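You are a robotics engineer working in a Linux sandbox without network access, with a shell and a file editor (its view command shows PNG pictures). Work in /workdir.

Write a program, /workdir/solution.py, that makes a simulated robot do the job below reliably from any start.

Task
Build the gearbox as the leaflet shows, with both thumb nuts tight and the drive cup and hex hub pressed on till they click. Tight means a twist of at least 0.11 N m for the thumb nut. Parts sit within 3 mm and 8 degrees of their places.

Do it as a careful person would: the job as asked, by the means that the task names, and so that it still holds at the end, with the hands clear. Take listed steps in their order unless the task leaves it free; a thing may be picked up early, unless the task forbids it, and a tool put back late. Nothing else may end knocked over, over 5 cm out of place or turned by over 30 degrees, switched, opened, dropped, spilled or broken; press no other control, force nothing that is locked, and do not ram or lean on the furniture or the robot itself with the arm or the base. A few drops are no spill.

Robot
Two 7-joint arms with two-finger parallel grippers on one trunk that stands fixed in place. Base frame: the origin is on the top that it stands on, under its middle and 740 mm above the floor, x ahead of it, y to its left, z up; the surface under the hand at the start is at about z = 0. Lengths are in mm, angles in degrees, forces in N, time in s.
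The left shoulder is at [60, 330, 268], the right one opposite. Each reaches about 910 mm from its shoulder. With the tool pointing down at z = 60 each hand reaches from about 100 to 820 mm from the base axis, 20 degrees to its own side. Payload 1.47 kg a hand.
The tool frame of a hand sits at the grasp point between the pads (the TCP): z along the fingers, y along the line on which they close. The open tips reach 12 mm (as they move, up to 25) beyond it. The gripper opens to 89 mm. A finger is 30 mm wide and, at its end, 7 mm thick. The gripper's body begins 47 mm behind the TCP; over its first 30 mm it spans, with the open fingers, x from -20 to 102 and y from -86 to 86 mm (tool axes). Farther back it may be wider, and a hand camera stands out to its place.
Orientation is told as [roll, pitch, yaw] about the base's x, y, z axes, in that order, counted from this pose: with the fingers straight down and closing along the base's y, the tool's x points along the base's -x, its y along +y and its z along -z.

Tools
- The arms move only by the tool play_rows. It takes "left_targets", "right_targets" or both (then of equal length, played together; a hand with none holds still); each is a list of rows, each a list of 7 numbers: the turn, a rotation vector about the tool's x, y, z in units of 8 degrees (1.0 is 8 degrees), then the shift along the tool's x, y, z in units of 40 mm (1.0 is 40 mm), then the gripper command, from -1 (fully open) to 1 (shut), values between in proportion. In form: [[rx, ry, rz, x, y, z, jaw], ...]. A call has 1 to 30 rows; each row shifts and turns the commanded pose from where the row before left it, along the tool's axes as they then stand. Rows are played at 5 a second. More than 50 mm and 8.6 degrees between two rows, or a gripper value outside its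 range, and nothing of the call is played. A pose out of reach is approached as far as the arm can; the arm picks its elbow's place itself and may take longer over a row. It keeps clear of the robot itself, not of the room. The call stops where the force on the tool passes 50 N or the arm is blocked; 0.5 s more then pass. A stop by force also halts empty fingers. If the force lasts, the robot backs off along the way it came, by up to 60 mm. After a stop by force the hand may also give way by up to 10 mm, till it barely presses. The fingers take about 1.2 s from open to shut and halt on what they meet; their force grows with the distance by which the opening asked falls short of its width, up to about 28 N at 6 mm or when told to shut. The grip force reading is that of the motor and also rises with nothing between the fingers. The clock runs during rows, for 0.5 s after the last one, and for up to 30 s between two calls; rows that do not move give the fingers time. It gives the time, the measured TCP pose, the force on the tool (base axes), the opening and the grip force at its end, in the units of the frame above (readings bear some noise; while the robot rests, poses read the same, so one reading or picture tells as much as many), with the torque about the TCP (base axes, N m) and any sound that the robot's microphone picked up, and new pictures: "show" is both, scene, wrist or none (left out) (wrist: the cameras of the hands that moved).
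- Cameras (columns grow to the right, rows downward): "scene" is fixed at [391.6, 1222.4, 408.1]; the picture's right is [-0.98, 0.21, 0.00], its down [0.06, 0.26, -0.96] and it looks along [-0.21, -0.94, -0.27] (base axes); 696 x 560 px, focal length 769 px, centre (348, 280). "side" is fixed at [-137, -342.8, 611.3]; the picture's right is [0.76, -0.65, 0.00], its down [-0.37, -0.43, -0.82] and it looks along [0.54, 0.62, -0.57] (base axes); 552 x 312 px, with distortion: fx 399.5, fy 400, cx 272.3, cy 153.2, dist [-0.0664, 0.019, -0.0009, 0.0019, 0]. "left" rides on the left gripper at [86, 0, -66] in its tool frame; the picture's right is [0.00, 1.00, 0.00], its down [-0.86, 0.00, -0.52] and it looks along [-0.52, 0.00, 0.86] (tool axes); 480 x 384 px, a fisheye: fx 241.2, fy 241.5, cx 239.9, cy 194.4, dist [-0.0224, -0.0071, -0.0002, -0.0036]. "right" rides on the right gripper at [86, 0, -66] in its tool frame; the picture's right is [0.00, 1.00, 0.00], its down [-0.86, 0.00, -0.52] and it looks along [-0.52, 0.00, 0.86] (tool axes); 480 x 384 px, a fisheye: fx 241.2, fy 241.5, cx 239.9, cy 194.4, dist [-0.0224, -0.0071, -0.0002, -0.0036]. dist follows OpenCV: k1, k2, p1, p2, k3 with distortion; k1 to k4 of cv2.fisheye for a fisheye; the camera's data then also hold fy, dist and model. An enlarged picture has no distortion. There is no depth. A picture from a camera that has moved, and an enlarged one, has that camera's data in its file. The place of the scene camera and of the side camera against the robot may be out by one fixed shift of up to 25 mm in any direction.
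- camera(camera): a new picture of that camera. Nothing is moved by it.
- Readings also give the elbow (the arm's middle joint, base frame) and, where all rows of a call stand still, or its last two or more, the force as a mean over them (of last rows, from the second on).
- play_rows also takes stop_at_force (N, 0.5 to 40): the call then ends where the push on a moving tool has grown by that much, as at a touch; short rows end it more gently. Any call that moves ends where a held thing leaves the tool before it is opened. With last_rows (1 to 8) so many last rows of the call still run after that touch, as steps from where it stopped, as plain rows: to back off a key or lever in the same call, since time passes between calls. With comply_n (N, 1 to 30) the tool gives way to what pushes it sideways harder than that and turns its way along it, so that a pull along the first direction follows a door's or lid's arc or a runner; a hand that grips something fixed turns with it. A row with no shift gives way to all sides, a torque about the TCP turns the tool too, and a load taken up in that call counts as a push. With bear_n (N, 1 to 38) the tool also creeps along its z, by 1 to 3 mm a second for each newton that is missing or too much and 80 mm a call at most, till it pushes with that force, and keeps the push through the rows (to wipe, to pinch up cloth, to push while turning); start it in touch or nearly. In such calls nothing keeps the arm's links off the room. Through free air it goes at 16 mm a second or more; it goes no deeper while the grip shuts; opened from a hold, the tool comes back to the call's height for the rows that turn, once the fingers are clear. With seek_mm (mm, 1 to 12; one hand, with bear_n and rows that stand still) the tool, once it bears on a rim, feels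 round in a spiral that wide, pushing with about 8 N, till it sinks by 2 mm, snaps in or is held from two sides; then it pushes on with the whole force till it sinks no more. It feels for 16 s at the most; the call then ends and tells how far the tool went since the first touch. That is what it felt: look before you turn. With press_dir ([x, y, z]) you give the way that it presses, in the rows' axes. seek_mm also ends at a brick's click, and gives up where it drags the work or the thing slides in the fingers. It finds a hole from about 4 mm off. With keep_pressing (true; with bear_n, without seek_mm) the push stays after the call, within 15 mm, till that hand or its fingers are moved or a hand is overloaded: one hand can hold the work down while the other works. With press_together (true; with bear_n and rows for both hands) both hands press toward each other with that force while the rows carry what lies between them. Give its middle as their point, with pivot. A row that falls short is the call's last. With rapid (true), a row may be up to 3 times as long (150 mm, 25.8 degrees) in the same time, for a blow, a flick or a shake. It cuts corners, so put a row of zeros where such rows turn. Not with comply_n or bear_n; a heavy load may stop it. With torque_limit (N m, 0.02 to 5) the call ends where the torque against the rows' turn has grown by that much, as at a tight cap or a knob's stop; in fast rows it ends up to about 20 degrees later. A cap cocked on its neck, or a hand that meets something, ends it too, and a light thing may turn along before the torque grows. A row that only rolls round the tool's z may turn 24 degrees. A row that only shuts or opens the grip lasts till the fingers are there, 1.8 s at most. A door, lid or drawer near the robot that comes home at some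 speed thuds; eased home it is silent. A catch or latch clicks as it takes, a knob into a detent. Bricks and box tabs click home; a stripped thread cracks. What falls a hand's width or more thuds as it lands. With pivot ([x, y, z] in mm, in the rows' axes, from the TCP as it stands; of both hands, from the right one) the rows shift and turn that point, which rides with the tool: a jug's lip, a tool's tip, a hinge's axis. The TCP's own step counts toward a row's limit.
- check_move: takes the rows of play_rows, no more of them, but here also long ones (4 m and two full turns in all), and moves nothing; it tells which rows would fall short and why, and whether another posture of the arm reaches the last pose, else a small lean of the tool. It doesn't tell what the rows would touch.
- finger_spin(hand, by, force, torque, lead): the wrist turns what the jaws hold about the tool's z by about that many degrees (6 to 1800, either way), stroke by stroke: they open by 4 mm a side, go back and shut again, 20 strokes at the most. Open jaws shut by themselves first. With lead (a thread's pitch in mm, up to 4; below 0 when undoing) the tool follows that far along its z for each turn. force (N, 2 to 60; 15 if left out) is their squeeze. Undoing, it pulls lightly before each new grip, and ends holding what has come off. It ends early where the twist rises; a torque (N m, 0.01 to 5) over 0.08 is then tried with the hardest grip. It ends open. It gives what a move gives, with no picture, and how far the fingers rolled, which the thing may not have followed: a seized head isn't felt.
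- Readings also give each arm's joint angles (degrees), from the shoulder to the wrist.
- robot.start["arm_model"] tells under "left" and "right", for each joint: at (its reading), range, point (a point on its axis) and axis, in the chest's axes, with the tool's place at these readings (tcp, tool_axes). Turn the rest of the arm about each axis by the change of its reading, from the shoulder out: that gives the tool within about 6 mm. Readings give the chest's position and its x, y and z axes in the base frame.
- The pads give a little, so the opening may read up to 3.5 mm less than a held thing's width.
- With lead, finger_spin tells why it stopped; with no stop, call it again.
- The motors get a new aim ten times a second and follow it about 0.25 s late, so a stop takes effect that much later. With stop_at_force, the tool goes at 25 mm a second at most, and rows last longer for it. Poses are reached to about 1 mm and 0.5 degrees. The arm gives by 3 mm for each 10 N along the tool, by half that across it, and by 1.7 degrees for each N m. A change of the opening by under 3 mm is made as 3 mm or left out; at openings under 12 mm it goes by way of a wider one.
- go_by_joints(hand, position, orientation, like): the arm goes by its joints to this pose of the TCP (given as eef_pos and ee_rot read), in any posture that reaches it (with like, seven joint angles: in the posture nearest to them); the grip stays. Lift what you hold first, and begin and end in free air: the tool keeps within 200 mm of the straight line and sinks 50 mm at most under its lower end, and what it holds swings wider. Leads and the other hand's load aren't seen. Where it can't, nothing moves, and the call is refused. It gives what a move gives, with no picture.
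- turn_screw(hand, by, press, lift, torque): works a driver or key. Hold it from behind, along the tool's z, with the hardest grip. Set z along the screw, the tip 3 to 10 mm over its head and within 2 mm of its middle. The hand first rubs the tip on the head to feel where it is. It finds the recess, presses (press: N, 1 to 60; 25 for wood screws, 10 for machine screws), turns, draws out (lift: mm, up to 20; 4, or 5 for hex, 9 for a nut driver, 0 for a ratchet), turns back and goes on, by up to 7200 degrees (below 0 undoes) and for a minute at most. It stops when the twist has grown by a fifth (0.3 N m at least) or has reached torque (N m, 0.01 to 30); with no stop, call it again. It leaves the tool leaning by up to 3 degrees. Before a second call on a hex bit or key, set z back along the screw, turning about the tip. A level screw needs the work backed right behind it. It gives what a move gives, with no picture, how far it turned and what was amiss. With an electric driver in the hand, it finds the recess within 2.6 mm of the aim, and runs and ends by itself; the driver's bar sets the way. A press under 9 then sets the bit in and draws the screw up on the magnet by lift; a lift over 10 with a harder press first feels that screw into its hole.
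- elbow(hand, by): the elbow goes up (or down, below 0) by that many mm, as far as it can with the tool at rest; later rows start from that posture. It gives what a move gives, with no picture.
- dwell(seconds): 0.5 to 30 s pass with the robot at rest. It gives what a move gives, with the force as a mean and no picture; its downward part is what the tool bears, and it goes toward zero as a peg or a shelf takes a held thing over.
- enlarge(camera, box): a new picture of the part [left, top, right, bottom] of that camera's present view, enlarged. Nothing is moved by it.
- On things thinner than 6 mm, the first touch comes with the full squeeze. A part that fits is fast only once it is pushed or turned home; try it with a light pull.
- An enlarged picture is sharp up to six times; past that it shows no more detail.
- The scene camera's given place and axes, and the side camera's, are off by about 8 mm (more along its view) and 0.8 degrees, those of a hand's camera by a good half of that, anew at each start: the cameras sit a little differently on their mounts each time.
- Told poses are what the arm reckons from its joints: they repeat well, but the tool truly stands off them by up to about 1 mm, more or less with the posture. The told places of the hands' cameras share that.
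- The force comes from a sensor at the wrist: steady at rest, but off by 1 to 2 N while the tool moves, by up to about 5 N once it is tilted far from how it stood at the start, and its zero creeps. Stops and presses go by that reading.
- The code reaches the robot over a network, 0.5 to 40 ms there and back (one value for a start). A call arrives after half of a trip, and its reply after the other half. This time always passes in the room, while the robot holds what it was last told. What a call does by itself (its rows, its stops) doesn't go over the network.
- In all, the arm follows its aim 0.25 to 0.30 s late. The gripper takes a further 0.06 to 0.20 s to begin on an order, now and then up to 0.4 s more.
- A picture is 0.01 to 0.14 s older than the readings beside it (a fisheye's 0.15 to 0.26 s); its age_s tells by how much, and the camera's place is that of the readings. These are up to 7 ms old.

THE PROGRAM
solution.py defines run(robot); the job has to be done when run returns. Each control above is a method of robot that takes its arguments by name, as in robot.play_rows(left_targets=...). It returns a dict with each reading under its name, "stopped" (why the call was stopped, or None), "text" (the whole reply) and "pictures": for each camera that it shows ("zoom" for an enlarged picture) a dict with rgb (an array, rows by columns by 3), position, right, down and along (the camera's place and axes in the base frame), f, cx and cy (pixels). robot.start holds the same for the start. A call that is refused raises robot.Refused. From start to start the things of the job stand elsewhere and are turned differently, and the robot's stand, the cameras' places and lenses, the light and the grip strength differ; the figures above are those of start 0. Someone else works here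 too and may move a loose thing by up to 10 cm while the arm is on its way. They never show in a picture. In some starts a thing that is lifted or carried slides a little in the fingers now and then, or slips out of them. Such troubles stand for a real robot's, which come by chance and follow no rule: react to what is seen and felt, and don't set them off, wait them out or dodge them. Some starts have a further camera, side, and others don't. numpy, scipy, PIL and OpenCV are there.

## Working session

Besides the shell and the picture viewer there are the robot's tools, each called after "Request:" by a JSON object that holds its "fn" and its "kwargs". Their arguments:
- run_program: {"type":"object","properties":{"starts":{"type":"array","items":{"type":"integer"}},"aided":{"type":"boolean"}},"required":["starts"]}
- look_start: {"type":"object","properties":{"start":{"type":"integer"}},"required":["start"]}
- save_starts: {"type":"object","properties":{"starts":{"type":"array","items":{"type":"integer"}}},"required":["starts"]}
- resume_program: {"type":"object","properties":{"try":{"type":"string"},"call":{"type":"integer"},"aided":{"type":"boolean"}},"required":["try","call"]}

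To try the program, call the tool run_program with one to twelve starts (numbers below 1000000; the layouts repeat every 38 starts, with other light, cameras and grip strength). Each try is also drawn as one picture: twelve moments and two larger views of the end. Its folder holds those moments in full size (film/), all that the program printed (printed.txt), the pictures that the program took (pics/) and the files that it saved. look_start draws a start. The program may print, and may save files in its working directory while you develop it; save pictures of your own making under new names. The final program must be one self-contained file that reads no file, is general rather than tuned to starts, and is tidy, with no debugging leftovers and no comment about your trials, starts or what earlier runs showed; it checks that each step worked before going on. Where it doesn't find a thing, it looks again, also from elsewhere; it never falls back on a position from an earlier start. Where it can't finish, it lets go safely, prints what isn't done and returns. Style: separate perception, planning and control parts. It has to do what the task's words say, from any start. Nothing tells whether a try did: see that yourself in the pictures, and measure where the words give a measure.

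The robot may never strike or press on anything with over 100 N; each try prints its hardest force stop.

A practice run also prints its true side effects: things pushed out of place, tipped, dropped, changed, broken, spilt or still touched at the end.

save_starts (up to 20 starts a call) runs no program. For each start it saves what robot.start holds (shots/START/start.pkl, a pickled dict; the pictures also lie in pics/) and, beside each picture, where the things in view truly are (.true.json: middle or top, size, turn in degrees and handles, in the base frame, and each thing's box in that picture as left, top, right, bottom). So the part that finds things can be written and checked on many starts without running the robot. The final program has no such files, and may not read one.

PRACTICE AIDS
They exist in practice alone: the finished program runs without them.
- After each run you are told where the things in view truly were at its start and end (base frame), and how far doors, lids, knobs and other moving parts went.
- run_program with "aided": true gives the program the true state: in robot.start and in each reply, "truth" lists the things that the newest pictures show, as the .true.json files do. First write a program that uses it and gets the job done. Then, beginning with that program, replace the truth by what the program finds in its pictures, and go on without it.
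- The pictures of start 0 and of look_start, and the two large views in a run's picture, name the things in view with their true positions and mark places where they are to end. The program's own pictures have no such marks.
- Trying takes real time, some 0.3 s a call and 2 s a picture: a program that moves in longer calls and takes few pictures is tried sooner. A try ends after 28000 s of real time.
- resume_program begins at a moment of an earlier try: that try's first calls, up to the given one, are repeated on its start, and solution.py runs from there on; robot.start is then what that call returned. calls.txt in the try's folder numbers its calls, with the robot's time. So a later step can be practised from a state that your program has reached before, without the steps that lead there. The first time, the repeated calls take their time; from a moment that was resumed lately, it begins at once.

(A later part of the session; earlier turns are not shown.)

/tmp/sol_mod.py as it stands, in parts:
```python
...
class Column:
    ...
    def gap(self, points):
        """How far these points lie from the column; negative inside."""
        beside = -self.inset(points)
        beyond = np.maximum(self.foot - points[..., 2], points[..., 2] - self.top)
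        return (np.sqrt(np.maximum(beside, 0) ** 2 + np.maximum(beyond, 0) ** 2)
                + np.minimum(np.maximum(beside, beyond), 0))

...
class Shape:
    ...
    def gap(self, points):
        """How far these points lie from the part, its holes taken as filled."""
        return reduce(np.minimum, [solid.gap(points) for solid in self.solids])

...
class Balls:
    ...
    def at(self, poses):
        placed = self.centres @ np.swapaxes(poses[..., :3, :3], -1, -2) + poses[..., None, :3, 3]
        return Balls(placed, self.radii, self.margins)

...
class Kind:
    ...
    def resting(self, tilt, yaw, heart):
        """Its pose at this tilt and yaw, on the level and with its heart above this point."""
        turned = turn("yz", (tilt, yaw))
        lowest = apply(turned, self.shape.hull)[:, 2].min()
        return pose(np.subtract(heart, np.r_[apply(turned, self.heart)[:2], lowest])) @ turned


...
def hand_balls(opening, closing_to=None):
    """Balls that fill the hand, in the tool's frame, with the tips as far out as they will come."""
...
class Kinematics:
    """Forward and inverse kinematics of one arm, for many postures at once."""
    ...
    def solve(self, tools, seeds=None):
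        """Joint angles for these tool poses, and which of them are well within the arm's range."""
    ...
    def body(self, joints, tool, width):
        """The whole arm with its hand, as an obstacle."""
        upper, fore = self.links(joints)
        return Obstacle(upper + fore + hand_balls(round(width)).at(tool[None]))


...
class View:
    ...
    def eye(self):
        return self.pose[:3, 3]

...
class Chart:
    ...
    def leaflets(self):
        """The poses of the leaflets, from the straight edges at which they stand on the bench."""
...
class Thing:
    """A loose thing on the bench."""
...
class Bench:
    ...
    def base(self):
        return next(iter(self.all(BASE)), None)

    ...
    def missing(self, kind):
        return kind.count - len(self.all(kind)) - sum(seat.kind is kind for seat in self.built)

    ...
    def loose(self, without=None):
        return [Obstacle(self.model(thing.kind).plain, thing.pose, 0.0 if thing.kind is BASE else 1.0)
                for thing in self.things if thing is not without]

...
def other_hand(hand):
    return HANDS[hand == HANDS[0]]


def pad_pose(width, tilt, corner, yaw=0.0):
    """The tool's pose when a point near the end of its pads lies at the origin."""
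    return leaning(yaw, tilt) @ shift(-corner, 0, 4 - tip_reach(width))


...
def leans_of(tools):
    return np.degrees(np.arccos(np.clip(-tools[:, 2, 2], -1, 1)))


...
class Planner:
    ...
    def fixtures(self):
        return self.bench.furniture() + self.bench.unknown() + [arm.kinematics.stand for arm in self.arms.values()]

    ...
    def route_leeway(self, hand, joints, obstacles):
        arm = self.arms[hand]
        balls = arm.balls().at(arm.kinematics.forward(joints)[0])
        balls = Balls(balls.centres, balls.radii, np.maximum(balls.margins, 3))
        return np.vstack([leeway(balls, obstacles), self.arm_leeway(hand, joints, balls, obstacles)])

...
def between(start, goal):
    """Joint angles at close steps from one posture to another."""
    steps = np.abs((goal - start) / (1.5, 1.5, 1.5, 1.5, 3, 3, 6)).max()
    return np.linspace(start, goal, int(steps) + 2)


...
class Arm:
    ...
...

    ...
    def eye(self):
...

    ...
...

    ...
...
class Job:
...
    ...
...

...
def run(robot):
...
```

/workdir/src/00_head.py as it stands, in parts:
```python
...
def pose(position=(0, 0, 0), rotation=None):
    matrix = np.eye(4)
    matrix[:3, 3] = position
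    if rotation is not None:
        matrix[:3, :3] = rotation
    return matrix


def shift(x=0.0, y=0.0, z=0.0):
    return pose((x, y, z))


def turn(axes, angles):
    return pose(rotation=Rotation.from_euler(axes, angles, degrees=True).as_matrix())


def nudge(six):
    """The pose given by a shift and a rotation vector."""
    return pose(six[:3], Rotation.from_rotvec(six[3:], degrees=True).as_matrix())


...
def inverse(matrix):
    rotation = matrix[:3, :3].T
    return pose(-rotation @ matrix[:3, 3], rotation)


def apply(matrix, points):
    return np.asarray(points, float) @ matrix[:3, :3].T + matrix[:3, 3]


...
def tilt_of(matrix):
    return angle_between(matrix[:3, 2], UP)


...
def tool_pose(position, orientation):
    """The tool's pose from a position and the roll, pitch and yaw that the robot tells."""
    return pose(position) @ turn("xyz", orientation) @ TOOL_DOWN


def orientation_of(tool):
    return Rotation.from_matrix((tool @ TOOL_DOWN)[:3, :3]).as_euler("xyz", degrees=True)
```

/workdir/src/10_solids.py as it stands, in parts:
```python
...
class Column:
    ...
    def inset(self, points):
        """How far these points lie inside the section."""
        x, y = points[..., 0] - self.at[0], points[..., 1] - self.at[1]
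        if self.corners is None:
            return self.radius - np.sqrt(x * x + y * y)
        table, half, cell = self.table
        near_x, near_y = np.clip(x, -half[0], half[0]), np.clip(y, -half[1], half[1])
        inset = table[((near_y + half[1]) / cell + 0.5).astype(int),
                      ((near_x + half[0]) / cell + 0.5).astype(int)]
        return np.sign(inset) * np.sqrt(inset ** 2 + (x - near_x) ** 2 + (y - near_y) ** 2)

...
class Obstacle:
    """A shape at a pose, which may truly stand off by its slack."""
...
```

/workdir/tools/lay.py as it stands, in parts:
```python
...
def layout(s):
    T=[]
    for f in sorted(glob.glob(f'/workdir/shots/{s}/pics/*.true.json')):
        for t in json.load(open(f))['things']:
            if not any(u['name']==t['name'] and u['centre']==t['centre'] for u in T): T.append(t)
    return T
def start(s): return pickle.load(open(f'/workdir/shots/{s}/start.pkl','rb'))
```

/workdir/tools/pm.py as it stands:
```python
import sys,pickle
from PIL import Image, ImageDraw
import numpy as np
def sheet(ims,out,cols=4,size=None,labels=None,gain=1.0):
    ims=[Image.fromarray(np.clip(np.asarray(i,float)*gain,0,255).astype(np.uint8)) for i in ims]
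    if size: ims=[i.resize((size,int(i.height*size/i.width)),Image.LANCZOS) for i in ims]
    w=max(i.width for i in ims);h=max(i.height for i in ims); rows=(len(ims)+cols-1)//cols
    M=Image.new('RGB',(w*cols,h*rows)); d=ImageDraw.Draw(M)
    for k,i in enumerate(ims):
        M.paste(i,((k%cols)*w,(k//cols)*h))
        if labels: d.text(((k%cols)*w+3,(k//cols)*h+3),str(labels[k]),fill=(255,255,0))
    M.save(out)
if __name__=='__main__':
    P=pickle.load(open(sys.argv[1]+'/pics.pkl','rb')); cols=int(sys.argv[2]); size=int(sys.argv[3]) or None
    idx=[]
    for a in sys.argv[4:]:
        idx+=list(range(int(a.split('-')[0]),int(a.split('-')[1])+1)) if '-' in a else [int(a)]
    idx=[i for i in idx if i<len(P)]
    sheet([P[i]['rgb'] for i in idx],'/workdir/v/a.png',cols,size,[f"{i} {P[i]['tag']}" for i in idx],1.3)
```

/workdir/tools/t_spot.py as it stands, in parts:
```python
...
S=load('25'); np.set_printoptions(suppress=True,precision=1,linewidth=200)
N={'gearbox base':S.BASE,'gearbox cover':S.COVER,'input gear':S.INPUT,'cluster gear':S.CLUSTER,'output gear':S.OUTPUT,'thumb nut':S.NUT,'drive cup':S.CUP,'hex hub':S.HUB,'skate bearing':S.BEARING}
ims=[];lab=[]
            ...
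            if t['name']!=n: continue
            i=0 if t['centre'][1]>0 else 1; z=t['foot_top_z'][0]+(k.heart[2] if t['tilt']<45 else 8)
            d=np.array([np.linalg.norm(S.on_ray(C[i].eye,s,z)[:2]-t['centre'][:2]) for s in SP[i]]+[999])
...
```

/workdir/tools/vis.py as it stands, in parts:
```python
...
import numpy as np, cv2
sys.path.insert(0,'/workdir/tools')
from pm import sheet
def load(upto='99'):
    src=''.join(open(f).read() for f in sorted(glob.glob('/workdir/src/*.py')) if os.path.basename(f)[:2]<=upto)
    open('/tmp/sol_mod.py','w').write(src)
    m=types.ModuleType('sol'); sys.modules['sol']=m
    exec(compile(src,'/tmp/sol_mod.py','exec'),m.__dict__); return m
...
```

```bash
            if fit.score > SURE + 0.1 * (len(swings) == 1):
                return same_spin(model, fit.pose, guess)
        return None

    def seated_height(self, hand, seat):
        """The height at which the part that is noted in this seat stands there, or None if it doesn't."""
        base, noted = self.bench.base, self.bench.built[seat]
        guess = base.pose @ seat.pose(noted)
        middle = apply(guess, seat.kind.shape.middle)
        view = self.close(hand, middle, max(45, seat.kind.shape.size + 12))
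        blockers = self.blockers(view, middle, 20, base) + [(self.bench.stack(without=seat), base.pose)]
        sliding = Doubt((0.6, 0.6, 3), (1.5, 1.5, 3))
        fit = best_of([recognise(view, seat.kind, [shift(z=z) @ guess], 2.5, sliding, blockers) for z in (0, 2.5, -2.5)])
        found = inverse(base.pose) @ fit.pose
        centred = np.hypot(*(apply(found, seat.kind.heart) - apply(seat.pose(), seat.kind.heart))[:2]) < 2.0
        return found[2, 3] if fit.score > 0.8 * SURE and centred and tilt_of(found) < 6 else None

    # ---- the cameras' own places ----

    def sight_base(self, hand):
        """One sighting of the base, from which to work out how the camera sits on its mount."""
        view, fit = self.measure(hand, self.bench.base)
        if fit.score < SURE:
            return None
        free = fit_shape(view, self.bench.assembly.shape, fit.pose, ROUGH,
                         self.blockers(view, fit.pose[:3, 3], 80, self.bench.base))
        return view.told, inverse(view.pose) @ free.pose

    def calibrate(self, hand, sightings):
        correction, base, miss = camera_correction(sightings)
        if miss > 5:
            raise Lost("the views of the base do not agree", base[:3, 3])
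        self.corrections[hand], self.bench.base.pose = correction, base


E
python - <<'E'
p='/workdir/src/27_bench.py'; s=open(p).read()
i=s.index('        shut = LID in self.built'); j=s.index('    def note_span')
s=s[:i]+'''        stack = self.stack()
        self.assembly = replace(BASE, shape=stack, plain=stack, colour=(COVER if LID in self.built else BASE).colour)

    def stack(self, without=None):
        """The shape of the base with the parts on it; those that can lean or turn are not drawn."""
        left_out = [without] + LOWER_BEARINGS * (LID in self.built)
        return Stack([(BASE.shape, np.zeros(3), True)]
                     + [(seat.kind.plain, seat.pose(z)[:3, 3], seat.kind in (BEARING, COVER))
                        for seat, z in self.built.items() if seat not in left_out])

'''+s[j:]
open(p,'w').write(s)
p='/workdir/src/00_head.py'; s=open(p).read()
s=s.replace('''    """A part is not where it was: it was moved, or it left the fingers."""
''','''    """A part is not where it was: it was moved, or it left the fingers."""

    def __init__(self, message, near):
        super().__init__(message)
        self.near = near
''')
open(p,'w').write(s)
E
cat > src/50_arm.py <<'E'
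# ======================================================================================
# Control: the moves of one arm
# ======================================================================================

STILL = np.zeros(6)


@dataclass(eq=False)
class Load:
    """The part in a hand."""
    kind: Kind
    model: Kind
    hold: Hold


class Arm:
    """One arm with its last readings. Its aim is the pose that it was last told to take."""

    def __init__(self, robot, hand):
        self.robot, self.hand = robot, hand
        self.kinematics = Kinematics(robot.start["arm_model"][hand], np.array(robot.start["chest position"]))
        self.load, self.snaps = None, 0
        self.read(robot.start)
        self.aim, self.opening = self.tool, self.width
        self.lens = View(robot.camera(camera=hand)["pictures"][hand])
        self.mount = inverse(self.tool) @ self.lens.told

    def read(self, reply):
        self.tool = tool_pose(reply[f"{self.hand}_eef_pos"], reply[f"{self.hand}_ee_rot"])
        self.joints = np.array(reply[f"{self.hand}_joint angles"], float)
        self.width = reply[f"{self.hand}_grip_width"]
        self.twist = reply[f"{self.hand}_ft_torque"][2]
        self.snaps += bool(re.search(r"heard:.*(snap|click)", reply["text"]))

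    # ---- its shape ----

    def balls(self):
        """The hand with its load, in the tool's frame."""
        balls = hand_balls(round(self.width))
        if not self.load:
            return balls
        hull = self.load.model.plain.hull
        points = apply(inverse(self.load.hold.tool), hull[::len(hull) // 90 + 1])
        return balls + Balls(points, np.ones(len(points)), np.full(len(points), 2.0))

    def body(self):
        return self.kinematics.body(self.joints, self.tool, self.width)

    def shapes(self):
        """The fingers and the load, as shapes with their poses."""
        load = [(self.load.model.plain, self.tool @ inverse(self.load.hold.tool))] if self.load else []
        return fingers(self.tool, self.width) + load

    # ---- calls ----

    def call(self, control, **arguments):
        """Makes one call, and tells whether the force or twist asked for ended it."""
        try:
            reply = control(**arguments)
        except self.robot.Refused as refusal:
            raise Failed(f"a move of the {self.hand} arm was refused: {refusal}") from None
        self.read(reply)
        stopped = reply["stopped"] or ""
        if stopped:
            self.aim = self.tool
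        if self.load and ("left the tool" in stopped or not self.grips(self.load.hold.width)):
            name, self.load, self.aim = self.load.kind.name, None, self.tool
            raise Lost(f"the {name} left the fingers", self.tool[:3, 3] * (1, 1, 0))
        if stopped and "asked" not in stopped:
            raise Failed(stopped)
        return bool(stopped)

    def play(self, steps, **options):
        """Plays steps, each a shift and a rotation vector; tells whether a touch ended them."""
        jaw = float(np.clip(1 - 2 * self.opening / OPEN, -1, 1))
        for first in range(0, len(steps), 30):
            some = steps[first:first + 30]
            rows = [[*(step[3:] / 8).tolist(), *(step[:3] / 40).tolist(), jaw] for step in some]
            if self.call(self.robot.play_rows, **{f"{self.hand}_targets": rows}, **options):
                return True
            self.aim = reduce(np.matmul, map(nudge, some), self.aim)
        return False

    def rest(self):
        self.call(self.robot.dwell, seconds=0.5)

    def grips(self, width):
        return width - 4.5 < self.width < width + 2.5

    def set_fingers(self, opening):
        """Opens the fingers to this width; at 0 they shut on what is between them."""
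        if abs(opening - self.opening) > 1:
            self.opening = opening
            self.play([STILL])

    # ---- moves ----

    def move(self, *tools, step=40.0, settle=False, **options):
        """Goes straight from each of these poses to the next; tells whether a touch ended it."""
        steps = [each for start, goal in itertools.pairwise((self.aim, *tools)) for each in steps_to(start, goal, step)]
        touched = self.play(steps + [STILL] * 2 * settle, **options)
        if not touched and not is_near(self.tool, self.aim, 5, 3):
            self.aim = self.tool
            raise Failed(f"the {self.hand} arm fell short")
        return touched

    def follow(self, route):
        """Goes through these postures, and comes to rest at the last."""
        for posture in route:
            if is_near(self.tool, posture.tool, 100, 20) and np.abs(posture.joints - self.joints).max() < 25:
                self.move(posture.tool, step=25)
            else:
                self.swing(posture)
        self.rest()

    def swing(self, posture):
        legs = int(np.abs(posture.joints - self.joints)[:4].max() / 80) + 1
        joints = np.linspace(self.joints, posture.joints, legs + 1)[1:]
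        for like, tool in zip(joints, [*self.kinematics.forward(joints)[0][:-1], posture.tool]):
            self.call(self.robot.go_by_joints, hand=self.hand, position=tool[:3, 3].tolist(),
                      orientation=orientation_of(tool).tolist(), like=like.tolist())
            self.aim = tool

    def rise(self, height):
        self.move(shift(z=height) @ self.aim, step=20, settle=True)

    def roll(self, angle, step, lead=0.0, **options):
        """Turns the tool about its own axis, following a thread of this lead."""
        count = int(abs(angle) / step) + 1
        return self.play([np.array([0, 0, lead / 360, 0, 0, 1]) * angle / count] * count, **options)

    def bear(self, force):
        """Pushes along the tool with this force for a moment."""
        self.play([STILL] * 8, bear_n=force)

    def let_up(self):
        """Rises out of a push, after which the aim may lie deeper than the tool got."""
        self.play([np.array([0, 0, -12.0, 0, 0, 0])] * 5 + [STILL] * 2)
        self.aim = self.tool


def steps_to(start, goal, step):
    """Equal steps along the straight way between two poses."""
    motion = six_of(inverse(start) @ goal)
    count = int(max(np.linalg.norm(motion[:3]) / step, np.linalg.norm(motion[3:]) / 7)) + 1
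    poses = [nudge(motion * k / count) for k in range(count + 1)]
    return [six_of(inverse(a) @ b) for a, b in itertools.pairwise(poses)]


def is_near(a, b, length, angle):
    apart = six_of(inverse(a) @ b)
    return np.linalg.norm(apart[:3]) < length and np.linalg.norm(apart[3:]) < angle


E
cat > src/60_job.py <<'E'
# ======================================================================================
# The job
# ======================================================================================

class Job:
    """Builds the gearbox step by step, and checks each step before it goes on."""

    def __init__(self, robot):
        self.bench = Bench()
        self.arms = {hand: Arm(robot, hand) for hand in HANDS}
        self.eyes = Eyes(robot, self.arms, self.bench)
        self.planner = Planner(self.arms, self.bench)
        self.lost_near = None
        self.steps = [("find the kit", self.survey), ("bring the base within both hands' reach", self.place_base)]
        for seat in SEATS:
            self.steps.append((f"fit the {seat.name}", partial(self.install, seat)))
            if seat in NUTS:
                self.steps.append((f"tighten the {seat.name}", partial(self.tighten, seat)))
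            if seat in CAPS:
                self.steps.append((f"press the {seat.name} home", partial(self.press, seat)))

    def run(self):
        while self.steps and self.attempt(*self.steps[0]):
            del self.steps[0]
        self.attempt("take the hands away", self.withdraw)
        print("Not done: " + "; ".join(name for name, _ in self.steps) if self.steps else "The gearbox is built.")

    def attempt(self, name, step):
        """Tries a step till it has worked. A part that was moved or slipped counts less against it."""
        patience = 12
        while patience > 0:
            try:
                self.free_hands()
                if step():
                    return True
                patience -= 1
            except Failed as failure:
                print(f"{name}: {failure}")
                self.lost_near = getattr(failure, "near", None)
                patience -= 1 if isinstance(failure, Lost) else 3
        return False

    # ---- getting about ----

    def go(self, hand, posture, alone=True):
        if alone:
            self.park(other_hand(hand))
        if not is_near(self.arms[hand].tool, posture.tool, 1.5, 1):
            self.arms[hand].follow(self.planner.route(hand, posture))

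    def park(self, hand):
        self.go(hand, self.planner.parking(hand), alone=False)

    def free_hands(self):
        """Lets go of whatever a step that went wrong has left in the hands, and lifts them."""
        for arm in sorted(self.arms.values(), key=lambda arm: -arm.tool[2, 3]):
            if arm.load:
                self.set_down(arm)
            elif arm.working:
                arm.set_fingers(max(arm.opening, min(arm.width + 7, OPEN), 16))
                arm.working = False
                arm.rise(LIFT)

    def withdraw(self):
        for hand in HANDS:
            self.park(hand)
        return True

    # ---- finding things ----

    def survey(self):
        for arm in sorted(self.arms.values(), key=lambda arm: abs(arm.tool[1, 3])):
            if not self.bench.base:
                arm.rise(max(0, 370 - arm.tool[2, 3]))
                self.go(arm.hand, self.planner.overview(arm.hand), alone=False)
        for hand in HANDS:
            if not self.bench.base:
                self.eyes.find_leaflets(hand)
        for hand in HANDS:
            self.eyes.search(hand, [BASE])
        self.find(BASE)
        for hand in sorted(HANDS, key=lambda hand: -self.planner.base_distance(hand)):
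            self.calibrate(hand)
        if not self.eyes.corrections:
            raise Failed("neither camera gets near the base")
        for hand in sorted(self.eyes.corrections, key=self.planner.base_distance):
            if any(map(self.bench.missing, KINDS)):
                self.go(hand, self.planner.overview(hand))
                self.eyes.find_leaflets(hand)
                self.eyes.search(hand, KINDS)
        self.bench.note_span()
        self.look_round(KINDS, 6)
        return True

    def calibrate(self, hand):
        """Works out how the hand's camera sits on its mount, from three views of the base."""
        sightings, eyes = [], []
        for reach in (270, 185, 225, 250, 205):
            _, posture = self.planner.lookout([hand], self.bench.heart(self.bench.base), reach, eyes)
            if posture and len(sightings) < 3:
                self.go(hand, posture)
                eyes.append(self.arms[hand].eye)
                sightings += filter(None, [self.eyes.sight_base(hand)])
        if len(sightings) >= 2:
            self.eyes.calibrate(hand, sightings)
        elif len(eyes) >= 3:
            self.bench.things.remove(self.bench.base)
            raise Failed("the base is not where it was seen")

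    def find(self, kind):
        """Makes sure that the place of a part of this kind is known."""
        self.look_round([kind], 14)
        if not self.bench.all(kind):
            raise Failed(f"the {kind.name} is nowhere to be seen")

    def look_round(self, kinds, most):
        """Looks for what is missing of these kinds from one place after another."""
        hands = [arm.hand for arm in self.arms.values() if arm.load] or list(self.eyes.corrections) or HANDS
        eyes = []
        for count, (target, reach) in enumerate(self.planner.search_targets(self.lost_near)[:most]):
            if not any(map(self.bench.missing, kinds)):
                break
            hand, posture = self.planner.lookout(hands, target, reach, eyes)
            if posture:
                self.go(hand, posture)
                eyes.append(self.arms[hand].eye)
                self.eyes.search(hand, kinds, askew=count > 0 and len(kinds) == 1)
                if self.bench.span:
                    self.bench.note_span()

    # ---- carrying parts ----

    def take(self, kind, choose):
        """Takes a part of this kind in the way that choose picks, after a close look; gives the arm."""
        self.find(kind)
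        transfer = choose(self.bench.all(kind))
        for _ in range(4):
            arm, thing = self.arms[transfer.take.hand], transfer.thing
            arm.set_fingers(transfer.take.opening)
            self.go(arm.hand, transfer.take.above)
            self.eyes.check(arm.hand, thing)
            transfer = choose([thing])
            if transfer.take.hand == arm.hand and is_near(arm.tool, transfer.take.above.tool, 25, 20):
                break
        else:
            raise Failed(f"the {kind.name} looks different each time")
        self.close_on(transfer.take, transfer.hold.width, f"the {kind.name}")
        hold = replace(transfer.hold, tool=transfer.hold.tool @ inverse(transfer.take.at.tool) @ arm.tool)
        arm.load, arm.working = Load(kind, self.bench.model(kind), hold), False
        self.bench.things.remove(thing)
        arm.rise(LIFT)
        return arm

    def close_on(self, stop, width, what):
        """Comes down to a stop and shuts the fingers on something of this width."""
        arm = self.arms[stop.hand]
        arm.set_fingers(stop.opening)
        arm.working = True
        arm.move(stop.above.tool, stop.at.tool, step=5, stop_at_force=5)
        if not is_near(arm.tool, stop.at.tool, 2.5, 2):
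            self.planner.shun(stop)
            raise Failed(f"the fingers met something on the way to {what}")
        arm.set_fingers(0)
        if not arm.grips(width):
            self.planner.shun(stop)
            raise Failed(f"the fingers shut to {arm.width} mm on {what}")

    def check_load(self, arm):
        """Measures how the part lies in the fingers."""
        seen = self.eyes.check_load(arm.hand)
        if seen is None:
            raise Failed(f"the {arm.load.kind.name} does not show in the fingers")
        arm.load.hold = replace(arm.load.hold, tool=inverse(seen) @ arm.tool)

    def let_go(self, arm, opening):
        arm.load, arm.working = None, True
        arm.set_fingers(opening)
        arm.rise(LIFT)
        arm.working = False

    def set_down(self, arm, goals=None):
        """Sets the part in the hand down at one of these poses, or at a free spot."""
        load = arm.load
        stop = self.planner.way_down(arm.hand, load, goals)
        if not stop:
            raise Failed(f"there is no room to set the {load.kind.name} down")
        self.go(arm.hand, stop.above)
        arm.move(stop.above.tool, shift(z=8) @ stop.at.tool, step=5, stop_at_force=4)
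        arm.move(shift(z=-2) @ stop.at.tool, step=2, stop_at_force=3)
        self.bench.things.append(Thing(load.kind, arm.tool @ inverse(load.hold.tool)))
        self.let_go(arm, stop.opening)

    def place_base(self):
        """Moves the base if the hands cannot both work on the thumb nuts where it stands."""
        self.find(BASE)
        if not self.planner.can_tighten(self.bench.base.pose):
            places = self.planner.better_places()
            arm = self.take(BASE, partial(self.planner.way_to, places))
            self.set_down(arm, places)
            self.eyes.check(arm.hand, self.bench.base)
            for hand in (arm.hand, other_hand(arm.hand)):
                self.calibrate(hand)
            return False
        for hand in set(HANDS) - set(self.eyes.corrections):
            self.calibrate(hand)
        return len(self.eyes.corrections) == len(HANDS)

    # ---- fitting parts ----

    def install(self, seat):
        """Brings a part to its seat; where one grip will not do, sets it down on the way."""
        self.find(BASE)
        if seat in self.bench.built:
            return self.inspect(seat)
        self.find(seat.kind)
        if self.bench.adopt(seat):
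            return self.inspect(seat)
        arm = self.take(seat.kind, partial(self.planner.way_to, self.planner.seat_goals(seat)))
        for _ in range(3):
            stop = self.line_up(arm, seat)
            if not stop:
                break
            if self.lower(arm, seat, stop):
                self.bench.build(seat, seat.home)
                self.let_go(arm, stop.opening)
                return self.inspect(seat, arm.hand)
            print(f"the {seat.name} did not go in")
            arm.move(stop.above.tool, step=20, settle=True)
        self.set_down(arm)
        return False

    def line_up(self, arm, seat):
        """Measures the part and its seat from close above; gives the stop, or None if there is none."""
        def plan():
            return self.planner.nearest(self.planner.leaves(arm.hand, arm.load.hold, self.planner.seat_goals(seat)))

        stop = plan()
        for _ in range(4):
            if not stop:
                break
            self.go(arm.hand, self.planner.beside(stop, 70) if seat is LID else stop.above)
            self.check_load(arm)
            try:
                self.eyes.check(arm.hand, self.bench.base)
            except Lost as lost:
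                self.lost_near = lost.near
                self.find(BASE)
                stop = plan()
                continue
            earlier, stop = stop, plan()
            if stop and is_near(earlier.above.tool, stop.above.tool, 20, 16):
                return stop
        return None

    def lower(self, arm, seat, stop):
        """Lowers the part into its seat, and tells whether it went in far enough."""
        def tool_at(height):
            return shift(z=height - seat.enough - 1) @ stop.at.tool

        def is_in():
            return arm.tool[2, 3] < tool_at(seat.enough)[2, 3]

        if not is_near(arm.tool, stop.above.tool, 20, 16):
            arm.move(stop.above.tool, step=20)
        arm.move(stop.above.tool, tool_at(seat.meet + 3), step=5, stop_at_force=seat.force)
        for harder in (1, 1.5, 2):
            arm.move(tool_at(seat.lowest), step=2, stop_at_force=harder * seat.force)
            if is_in():
                return True
        return False

    def inspect(self, seat, hand=None):
        """Looks whether the part stands in its seat, if need be from other sides."""
        eyes = []
        for _ in range(3):
            if not hand:
                place = apply(self.bench.base.pose, seat.pose()[:3, 3])
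                hand, posture = self.planner.lookout(HANDS, place, 190, eyes)
                if not posture:
                    break
                self.go(hand, posture)
            self.eyes.check(hand, self.bench.base)
            height = self.eyes.seated_height(hand, seat)
            if height is not None and height < seat.highest:
                if seat in NUTS + CAPS:
                    self.bench.build(seat, height)
                return True
            eyes.append(self.arms[hand].eye)
            hand = None
        self.bench.build(seat, None)
        raise Lost(f"the {seat.name} does not stand in its place", self.bench.heart(self.bench.base))

    # ---- the thumb nuts ----

    def tighten(self, seat):
        """One hand holds the gearbox by its other end while the other turns the nut down."""
        self.find(BASE)
        if seat not in self.bench.built:
            return self.install(seat) and False
        plan = self.planner.tightening(seat, self.bench.base.pose, self.bench.built)
        if not plan:
            return self.place_base() and False
        holder, spinner = self.arms[plan.holder.hand], self.arms[plan.spinner.hand]
        before = self.bench.base.pose
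        holder.set_fingers(plan.holder.opening)
        self.go(holder.hand, plan.holder.above)
        self.eyes.check(holder.hand, self.bench.base)
        if not is_near(before, self.bench.base.pose, 4, 3):
            return False
        self.close_on(carried(plan.holder, before, self.bench.base.pose), plan.width, "the gearbox")
        spinner.set_fingers(NUT_OPENING)
        self.go(spinner.hand, plan.spinner.above, alone=False)
        self.eyes.check(spinner.hand, self.bench.base)
        start = plan.spinner.at.tool.copy()
        start[:2, 3] = apply(self.bench.base.pose, (seat.x, 0, NUT_GRIP_HEIGHT))[:2]
        stop = replace(plan.spinner, at=Posture(start, plan.spinner.at.joints),
                       above=Posture(shift(z=LIFT) @ start, plan.spinner.above.joints))
        self.run_down(stop, plan.arc)
        self.bench.build(seat, NUT_SEATED)
        self.let_go(spinner, NUT_OPENING)
        self.park(spinner.hand)
        self.let_go(holder, plan.holder.opening)
        return self.inspect(seat, holder.hand) and self.bench.built[seat] < NUT_SEATED + 1.5

    def run_down(self, stop, arc):
        """Turns a nut stroke by stroke, slowly once it bears, till it resists with enough twist."""
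        arm = self.arms[stop.hand]
        zero = arm.twist
        self.close_on(stop, NUT.sections[0].width, "the thumb nut")
        turned, twists = 0.0, []
        while turned < 3600:
            first = arm.joints[6]
            while (left := arc - abs(arm.joints[6] - first)) > 10:
                if twists:
                    arm.roll(10, 4, NUT_PITCH)
                elif not arm.roll(left, 23.9, NUT_PITCH, torque_limit=0.1):
                    break
                arm.rest()
                twists = twists + [arm.twist - zero] if arm.twist - zero > 0.035 else []
                slipping = len(twists) > 5 and max(twists[-4:]) <= max(twists[:-4])
                if twists and (twists[-1] >= 1.35 * NUT_TWIST or slipping and min(twists[-3:]) >= 1.1 * NUT_TWIST):
                    return
                if slipping:
                    raise Failed(f"the fingers slip on the nut at {twists[-1]:.2f} N m")
            stroke = abs(arm.joints[6] - first)
            turned += stroke
            arm.set_fingers(NUT_OPENING)
            arm.aim = arm.tool
            arm.move(shift(z=1) @ stop.at.tool @ turn("z", stroke))
            arm.roll(-stroke, 23.9)
            arm.aim = arm.tool
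            arm.move(stop.at.tool)
            arm.set_fingers(0)
            if not arm.grips(NUT.sections[0].width):
                raise Failed(f"the fingers shut to {arm.width} mm on the thumb nut")
        raise Failed("the nut turns on and on")

    # ---- the drive cup and the hex hub ----

    def press(self, seat):
        """Presses a cap down its shaft with the shut fingertips, till it clicks."""
        self.find(BASE)
        if seat not in self.bench.built:
            return self.install(seat) and False
        stop = self.planner.pressing(seat)
        arm = self.arms[stop.hand]
        arm.set_fingers(0)
        self.go(arm.hand, stop.above)
        self.eyes.check(arm.hand, self.bench.base)
        stop = self.planner.pressing(seat)
        if stop.hand != arm.hand or not is_near(arm.tool, stop.above.tool, 20, 16):
            return False
        snaps, arm.working = arm.snaps, True
        if not arm.move(stop.above.tool, shift(z=15) @ stop.at.tool, step=5, stop_at_force=4):
            arm.move(shift(z=-1) @ stop.at.tool, step=2, stop_at_force=4)
        for force in (15, 25, 35):
            if arm.snaps == snaps:
                arm.bear(force)
        arm.let_up()
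        arm.working = False
        arm.set_fingers(40)
        self.inspect(seat, arm.hand)
        return self.bench.built[seat] < CAP_PRESSED + (2.0 if arm.snaps > snaps else 1.0)


def carried(stop, before, now):
    """The stop, moved along with a thing that has gone from one pose to another."""
    motion = now @ inverse(before)
    return replace(stop, at=Posture(motion @ stop.at.tool, stop.at.joints),
                   above=Posture(motion @ stop.above.tool, stop.above.joints))


def run(robot):
    Job(robot).run()
E
python - <<'E'
p='/workdir/src/00_head.py'; s=open(p).read()
s=s.replace('cached_property, reduce','cached_property, partial, reduce'); open(p,'w').write(s)
p='/workdir/src/50_arm.py'; s=open(p).read()
s=s.replace('self.load, self.snaps = None, 0','self.load, self.working, self.snaps = None, False, 0')
s=s.replace('''    # ---- its shape ----
''','''    # ---- its shape ----

    @property
    def eye(self):
        return (self.tool @ self.mount)[:3, 3]
''')
open(p,'w').write(s)
p='/workdir/src/15_kit.py'; s=open(p).read()
s=s.replace('''    def pose(self, height=None):
        return shift(self.x''','''    @property
    def highest(self):
        """The height above which a part has not gone in: nuts and caps are still to be driven down."""
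        return self.enough + 1 if self.kind in (NUT, CUP, HUB) else self.home + 2.2

    def pose(self, height=None):
        return shift(self.x''')
open(p,'w').write(s)
p='/workdir/src/27_bench.py'; s=open(p).read()
s=s.replace('''    def stack(self, without''','''    def adopt(self, seat):
        """Notes a loose part as built in if it already stands in this seat, and tells whether one does."""
        for thing in self.all(seat.kind):
            found = inverse(self.base.pose @ seat.pose(0)) @ thing.pose
            if np.hypot(*found[:2, 3]) < 2 and seat.home - 2 < found[2, 3] < seat.highest and tilt_of(found) < 6:
                self.things.remove(thing)
                self.build(seat, seat.home)
                return True
        return False

    def stack(self, without''')
open(p,'w').write(s)
p='/workdir/src/40_plan.py'; s=open(p).read()
s=s.replace('''    def shun(self, hand, tool):
        """Makes later plans avoid a pose at which something went wrong."""
        self.shunned.append((hand, tool))
''','''    def shun(self, stop):
        """Makes later plans avoid a stop at which something went wrong."""
        self.shunned.append(stop)
''')
s=s.replace('''            if shunned[0] == hand:
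                cost += 1.5 * (np.abs(tools - shunned[1])[:, :3]''','''            if shunned.hand == hand:
                cost += 1.5 * (np.abs(tools - shunned.at.tool)[:, :3]''')
s=s.replace('''    # ---- looking ----
''','''    # ---- looking ----

    def overview(self, hand):
        """A posture from which the camera sees the bench in front of its arm, up to the leaflets."""
        kinematics = self.arms[hand].kinematics
        side = np.sign(kinematics.shoulder[1])
        kit = self.bench.heart(self.bench.base)[1] * side if self.bench.base else 290
        tool = shift(400, side * np.clip(kit, 60, 290), 370) @ leaning(180)
        return Posture(tool, kinematics.solve(tool[None])[0][0])

    def base_distance(self, hand):
        return distance(self.bench.base.pose[:2, 3], self.arms[hand].kinematics.shoulder[:2])

    def search_targets(self, near):
        """Points at which to look for a missing part, each with the distance to look from."""
        low, high = self.bench.span or (-300, 300)
        ys = np.linspace(low + 40, high - 40, int(max(high - low, 0) / 260) + 2)
        grid = [np.array([x, y, 0.0]) for x in (140, 400) for y in ys]
        if near is None:
            return [(point, reach) for reach in (400, 330, 440) for point in grid]
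        grid.sort(key=lambda point: distance(point, near))
        return [(near * (1, 1, 0), reach) for reach in (290, 230, 400)] + [(point, reach) for reach in (400, 330) for point in grid]
''')
s=s.replace('''    def seat_goals(self, seat):''','''    def way_to(self, goals, things):
        """How to take one of these things toward these poses, in one go or by way of a rest."""
        base = self.bench.base.pose[:3, 3]
        things = sorted(things, key=lambda thing: distance(thing.pose[:3, 3], base))
        for thing in things:
            if transfer := self.transfer(thing, goals):
                return transfer
        for thing in things:
            model = self.bench.model(thing.kind)
            for tilt in sorted(rest for rest in model.rests if rest < tilt_of(thing.pose) + 30):
                for drop in DROPS:
                    if transfer := self.transfer(thing, shift(z=drop) @ self.rests(model, tilt, thing)):
                        return transfer
        raise Failed(f"neither hand can get at the {things[0].kind.name}")

    def way_down(self, hand, load, goals=None):
        """Where to leave a load: at one of these poses, else at a free spot and as upright as may be."""
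        if goals is not None and (stop := self.nearest(self.leaves(hand, load.hold, goals))):
            return stop
        for tilt, drop in itertools.product(sorted(load.model.rests), DROPS):
            if stop := self.nearest(self.leaves(hand, load.hold, shift(z=drop) @ self.rests(load.model, tilt))):
                return stop
        return None

    def pressing(self, seat):
        """The stop at which shut fingertips stand on a cap that is pressed home."""
        top = self.bench.base.pose @ seat.pose(CAP_PRESSED + seat.kind.shape.hull[:, 2].max())
        tools = pose(top[:3, 3]) @ SPINS @ leaning(0) @ shift(z=-tip_reach(0))
        stop = self.nearest([stop for hand in HANDS
                             for stop in self.stops(hand, tools, 0, 0, self.obstacles(hand, self.bench.base))])
        if not stop:
            raise Failed(f"neither hand can press on the {seat.name}")
        return stop

    def seat_goals(self, seat):''')
s=s.replace('MOST_TILT = 61.0\n','MOST_TILT = 61.0\nDROPS = (0.0, 5.0, 11.0)\n')
s=s.replace('''    spinner: Stop
    arc: float''','''    width: float
    spinner: Stop
    arc: float''')
s=s.replace('options += self.free_arc(circle, holder)','options += self.free_arc(circle, holder, width)')
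s=s.replace('def free_arc(self, circle, holder):','def free_arc(self, circle, holder, width):')
s=s.replace('Tightening(holder, first,','Tightening(holder, width, first,')
i=s.index('    def better_places('); j=s.index('    # ---- routes ----')
s=s[:i]+'''    def better_places(self):
        """A few free poses for the base at which both hands can work on both nuts."""
        spots, _ = self.free_spots()
        poses = np.array([pose(spot) @ spin for spot in spots for spin in SPINS[:12:2]])
        inner = Balls(np.array([(x, 0, 5.0) for x, _ in LOBES]), np.array(LOBES)[:, 1], None).at(poses)
        room = np.min([(each.gap(inner.centres, 90) - inner.radii).min(axis=1)
                       for each in self.fixtures() + self.bench.loose(self.bench.base)], axis=0)
        worth = np.minimum(room, 35) - np.abs(poses[:, 1, 3]) / 8 - np.abs(poses[:, 0, 3] - 300) / 10
        roomy = (poses[k] for k in np.argsort(-worth)[:60] if room[k] > 12)
        places = list(itertools.islice(filter(self.can_tighten, roomy), 3))
        if not places:
            raise Failed("there is no free place for the base that both hands reach")
        return np.array(places + [place @ SPINS[12] for place in places])

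'''+s[j:]
open(p,'w').write(s)
E
python -c "
import sys; sys.path.insert(0,'tools')
from vis import *
S=load(); print([(k.name,len(S.holds_of(k))) for k in S.KINDS])"; python -V
```

```text
[('cover', 0), ('base', 0), ('bearing rack', 0), ('gear rack', 0), ('output gear', 132), ('cluster gear', 130), ('input gear', 111), ('drive cup', 216), ('thumb nut', 72), ('hex hub', 63), ('bearing', 62)]
Python 3.13.15
```

```bash
cd /workdir && python -c "
import sys; sys.path.insert(0,'tools')
from vis import *
S=load(); np.set_printoptions(suppress=True,precision=2,linewidth=200)
k=S.COVER; s=k.sections[0]; b=S.hand_balls(s.width); T=S.shift(15,0,20)@S.pad_pose(s.width,0,0); c=b.at(T).centres; g=k.plain.gap(c)-b.radii; i=np.argsort(g)[:4]; print(c[i],g[i],b.radii[i])
"
```

```text
[[ 26.5   32.25  27.  ]
 [ 26.5   32.25  19.5 ]
 [ 26.5  -32.25  27.  ]
 [ 26.5  -32.25  19.5 ]] [-1.21 -1.21 -1.07 -1.07] [3.5 3.5 3.5 3.5]
```

```bash
cd /workdir && python - <<'E'
p='/workdir/src/10_solids.py'; s=open(p).read()
s=s.replace('''        return np.sign(inset) * np.sqrt(inset ** 2 + (x - near_x) ** 2 + (y - near_y) ** 2)''','''        beyond = np.sqrt((x - near_x) ** 2 + (y - near_y) ** 2)
        return np.sign(inset) * np.sqrt(inset ** 2 + beyond ** 2 - 1.7 * inset * beyond)''')
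open(p,'w').write(s)
E
cat > tools/mock.py <<'E'
"""Offline check of the planner: a kinematic robot and all-knowing eyes."""
import sys,time; sys.path.insert(0,'/workdir/tools')
from vis import *; from lay import *
S=load(); np.set_printoptions(suppress=True,precision=1,linewidth=200)
N={'gearbox base':S.BASE,'gearbox cover':S.COVER,'input gear':S.INPUT,'cluster gear':S.CLUSTER,'output gear':S.OUTPUT,'thumb nut':S.NUT,'drive cup':S.CUP,'hex hub':S.HUB,'skate bearing':S.BEARING,'bearing rack':S.BEARING_RACK,'gear rack':S.GEAR_RACK}
def truth(s):
    T=layout(s); out=[]; L=[]
    for t in T:
        k=N.get(t['name'])
        if t['name']=='leaflet': L.append(S.shift(t['centre'][0]-96,t['centre'][1])@S.turn('xz',(90,t['yaw']+90)))
        if not k: continue
        yaw=t['yaw']+(90 if k is S.GEAR_RACK else 0)
        if t['tilt']>5: yaw=np.random.uniform(0,360)
        tilt=min(k.rests,key=lambda r:abs(r-t['tilt']))
        P=k.resting(tilt,yaw,(0,0,t['foot_top_z'][0])); m=S.apply(P,k.shape.middle)
        out.append(S.Thing(k,S.shift(*(np.array(t['centre'][:2])-m[:2]))@P))
    B=[t for t in out if t.kind is S.BEARING]
    if not any(t.kind is S.BEARING_RACK for t in out) and len(B)==6:
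        y=[t['yaw'] for t in T if t['name']=='skate bearing'][0]; out.append(S.Thing(S.BEARING_RACK,S.shift(*np.mean([b.pose[:2,3] for b in B],0))@S.turn('z',y)))
    if not L:
        ys=[t.pose[1,3] for t in out]; y=(min(ys)+max(ys))/2; x=max(525,0)
        for dy in (0,60,-60,130,-130):
            P=S.shift(x,y+dy)@S.turn('xz',(90,0))
            if min(S.Obstacle(S.LEAFLET,P).gap(S.apply(t.pose,t.kind.shape.hull),999).min() for t in out)>15: break
        L=[P]
    return out,L
class Robot:
    class Refused(Exception): pass
    def __init__(s,n):
        s.start=start(n); s.K={h:S.Kinematics(s.start['arm_model'][h],np.array(s.start['chest position'])) for h in S.HANDS}
        s.q={h:np.array(s.start[h+'_joint angles']) for h in S.HANDS}; s.T={h:S.tool_pose(s.start[h+'_eef_pos'],s.start[h+'_ee_rot']) for h in S.HANDS}
        s.w={h:88.8 for h in S.HANDS}; s.want={h:0 for h in S.HANDS}; s.n=0; s.tw=0; s.swings=0
    def reply(s):
        r={'stopped':None,'text':'heard: snap'}; s.n+=1
        for h in S.HANDS: r.update({h+'_eef_pos':s.T[h][:3,3].copy(),h+'_ee_rot':S.orientation_of(s.T[h]),h+'_joint angles':s.q[h].copy(),h+'_grip_width':s.w[h],h+'_ft_torque':[0,0,0]})
        return r
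    def camera(s,camera): return s.start
    def dwell(s,seconds): return s.reply()
    def go_by_joints(s,hand,position,orientation,like):
        s.T[hand]=S.tool_pose(position,orientation); s.q[hand]=np.array(like); s.swings+=1; return s.reply()
    def play_rows(s,left_targets=None,right_targets=None,**k):
        h='left' if left_targets else 'right'
        for r in left_targets or right_targets:
            assert np.linalg.norm(r[3:6])*40<=50 and (np.linalg.norm(r[:3])*8<=8.6 or abs(r[2])*8<=24 and abs(r[0])+abs(r[1])<1e-6),r
            s.T[h]=s.T[h]@S.nudge(np.r_[np.array(r[3:6])*40,np.array(r[:3])*8]); s.w[h]=max((1-r[6])*44.4,s.want[h] if r[6]==1 else 0)
        q,ok=s.K[h].solve(s.T[h][None],s.q[h][None]); s.q[h]=q[0]
        if not ok[0]: print('   !! rows end out of range',h,q[0])
        return s.reply()
def make(n,things=None,verbose=False):
    R=Robot(n); J=S.Job(R); W,L=truth(n); log=[]
    if things: things(W)
    E=J.eyes; B=J.bench
    def search(hand,kinds,askew=False):
        for t in list(W):
            if t.kind in kinds and B.missing(t.kind): B.things.append(t); W.remove(t)
    E.search=search; E.find_leaflets=lambda h:B.leaflets.__setitem__(slice(None),L)
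    E.check=lambda h,t:None; E.sight_base=lambda h:1; E.calibrate=lambda h,s:E.corrections.__setitem__(h,np.eye(4))
    E.check_load=lambda h:J.arms[h].tool@S.inverse(J.arms[h].load.hold.tool)
    E.seated_height=lambda h,seat:{S.NUT:43,S.CUP:44.6,S.HUB:44.6}.get(seat.kind,seat.home)
    c=J.close_on
    def close_on(stop,width,what):
        R.want[stop.hand]=width; log.append(f"{what.split()[-1][:4]}:{stop.hand[0]}{S.leans_of(stop.at.tool[None])[0]:.0f}"); c(stop,width,what); R.want[stop.hand]=0; R.w[stop.hand]=width; R.want[stop.hand]=width
    J.close_on=close_on
    lo=J.lower
    def lower(arm,seat,stop): log[-1]+=f">{S.leans_of(stop.at.tool[None])[0]:.0f}"; return lo(arm,seat,stop)
    J.lower=lower
    sd=J.set_down
    def set_down(arm,goals=None): sd(arm,goals); log[-1]+=f">REST{S.tilt_of(B.things[-1].pose):.0f}"
    J.set_down=set_down
    def run_down(stop,arc): log.append(f'arc{arc:.0f}'); J.arms[stop.hand].move(stop.at.tool)
    J.run_down=run_down
    return R,J,W,log
if __name__=='__main__':
    for n in map(int,sys.argv[1:] or range(38)):
        np.random.seed(n); R,J,W,log=make(n); t=time.time()
        miss=[k.name for k in S.KINDS if sum(w.kind is k for w in W)<k.count and k.sections]
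        if miss: print(n,'truth lacks',miss); continue
        J.run(); print(n,f'{time.time()-t:.0f}s calls {R.n} swings {R.swings}',' '.join(l for l in log if not l.endswith('0>0') or len(l.split(':')[1])>4),flush=True)
E
python tools/mock.py 9 0 22
```

```text
find the kit: no free route for the left arm
find the kit: no free route for the left arm
find the kit: no free route for the left arm
find the kit: no free route for the left arm
Not done: find the kit; bring the base within both hands' reach; fit the IN bearing in the base; fit the middle bearing in the base; fit the OUT bearing in the base; fit the input gear; fit the cluster gear; fit the output gear; fit the cover; fit the IN thumb nut; tighten the IN thumb nut; fit the OUT thumb nut; tighten the OUT thumb nut; fit the IN bearing in the cover; fit the middle bearing in the cover; fit the OUT bearing in the cover; fit the drive cup; press the drive cup home; fit the hex hub; press the hex hub home
9 4s calls 124 swings 69 
tighten the IN thumb nut: no free route for the right arm
tighten the IN thumb nut: no free route for the right arm
tighten the IN thumb nut: no free route for the right arm
tighten the IN thumb nut: no free route for the right arm
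Not done: tighten the IN thumb nut; fit the OUT thumb nut; tighten the OUT thumb nut; fit the IN bearing in the cover; fit the middle bearing in the cover; fit the OUT bearing in the cover; fit the drive cup; press the drive cup home; fit the hex hub; press the hex hub home
0 12s calls 231 swings 76 base:r0>REST0 bear:r30>30 bear:l30>30 bear:l30>30 gear:l50 gear:l50 gear:l50 gear:l50
find the kit: no free route for the right arm
find the kit: no free route for the right arm
find the kit: no free route for the right arm
find the kit: no free route for the right arm
Not done: find the kit; bring the base within both hands' reach; fit the IN bearing in the base; fit the middle bearing in the base; fit the OUT bearing in the base; fit the input gear; fit the cluster gear; fit the output gear; fit the cover; fit the IN thumb nut; tighten the IN thumb nut; fit the OUT thumb nut; tighten the OUT thumb nut; fit the IN bearing in the cover; fit the middle bearing in the cover; fit the OUT bearing in the cover; fit the drive cup; press the drive cup home; fit the hex hub; press the hex hub home
22 1s calls 29 swings 14 
```

```bash
cd /workdir && cat > /tmp/dbg.py <<'E'
import sys; sys.path.insert(0,'/workdir/tools')
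from mock import *
n=int(sys.argv[1]); np.random.seed(n); R,J,W,log=make(n); P=J.planner; r0=P.route
def route(hand,goal):
    try: return r0(hand,goal)
    except S.Failed:
        arm=J.arms[hand]; obs=P.fixtures()+J.bench.loose()+[J.arms[S.other_hand(hand)].body()]
        print(hand,'from',arm.tool[:3,3],arm.joints,'to',goal.tool[:3,3],goal.joints,'other',J.arms[S.other_hand(hand)].tool[:3,3],'base',J.bench.base.pose[:3,3],log)
        L=P.route_leeway(hand,S.between(arm.joints,goal.joints),obs)
        for k,l in enumerate(L):
            if l.min()<3: print(k,len(obs),(type(obs[k-1].shape).__name__,obs[k-1].shape.middle,obs[k-1].pose[:3,3]) if 0<k<=len(obs) else '',l[::max(1,len(l)//14)],l[-1])
        sys.exit()
P.route=route; J.run()
E
for n in 9 0 22; do python /tmp/dbg.py $n; done
```

```text
left from [160.7  22.7 276.7] [ 71.9 -30.4   0.  137.    0.   73.4 151.9] to [-47.6 164.2 226. ] [141.6 -51.9   0.  157.3 -15.3  84.5 -55.6] other [ 225.1 -615.9  350. ] base [225.1 -90.5   0. ] []
4 27 ('Block', array([-87.5,   0. , 410. ]), array([0., 0., 0.])) [ 11.    7.7   4.5  -0.3  -5.4  -4.3 -10.8  -8.9  -3.3  -9.1  -9.8  -5.6   0.2   5.3   6.6   9.5] 12.140031278417453
32 27  [ 6.4  4.7  3.4  2.4  1.9  2.   2.6  3.5  4.5  5.6  6.7  7.9  9.1 10.4 11.6 12.9] 13.72428487745429
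right from [ 390.1 -330.   350. ] [ -0.  -28.6   0.  123.7   0.   84.9  -0. ] to [270.   52.  149.9] [  61.2   -0.6    0.   131.3    0.    49.3 -154.8] other [340.8 -55.2  69.4] base [300.  -0.  -2.] ['base:r0>REST0', 'bear:r30>30', 'bear:l30>30', 'bear:l30>30', 'gear:r0>0', 'gear:r0>0', 'gear:l0>0', 'cove:l0>0', 'nut:r0>0', 'gear:l50']
19 19 ('Balls', array([345.5, -26.6, 117.7]), array([0., 0., 0.])) [41.5 37.7 33.8 28.8 19.7 12.6  8.7  7.6  5.2  1.5 -3.3  1.1  1.   0.7] 1.65963995098123
27 19  [3.  2.4 1.9 1.5 1.4 1.4 1.6 1.9 2.4 3.  3.8 4.6 5.6 6.6] 7.351766486005511
right from [198.2 386.   94.9] [ 74.1  56.2   0.   57.5  21.2  59.6 -75.6] to [213.8 343.1 116.4] [ 73.9  41.    0.   81.1  17.8  46.6 122.9] other [225.1 615.9 350. ] base [180.2 401.2   0. ] []
9 13 ('Block', array([ 0.,  0., 35.]), array([0., 0., 0.])) [ 3.   2.4  1.9  1.6  1.4  1.5  1.6  2.   2.6  3.   3.4  4.   4.7  5.6  6.6  7.7  9.  10.3] 10.2565967773079
10 13 ('Shape', array([  0.,   0., 165.]), array([ 60.1, 330.1,   0. ])) [6.3 3.9 2.1 1.3 1.7 3.1 5.3 8.  8.7 7.5 6.7 6.2 6.1 6.5 7.3 8.4 7.4 5. ] 5.027870952768174
13 13 ('Balls', array([209.3, 588.5, 395.5]), array([0., 0., 0.])) [4.9 4.9 4.8 4.8 4.8 4.8 4.7 4.7 4.7 4.6 3.5 2.7 2.4 2.4 2.9 3.8 4.7 4.8] 4.7716286703375275
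26 13  [2.9 3.  3.  3.1 3.2 3.3 3.4 3.5 3.6 3.7 3.8 4.  4.1 4.2 4.4 4.5 4.7 4.9] 4.8611973930724535
```

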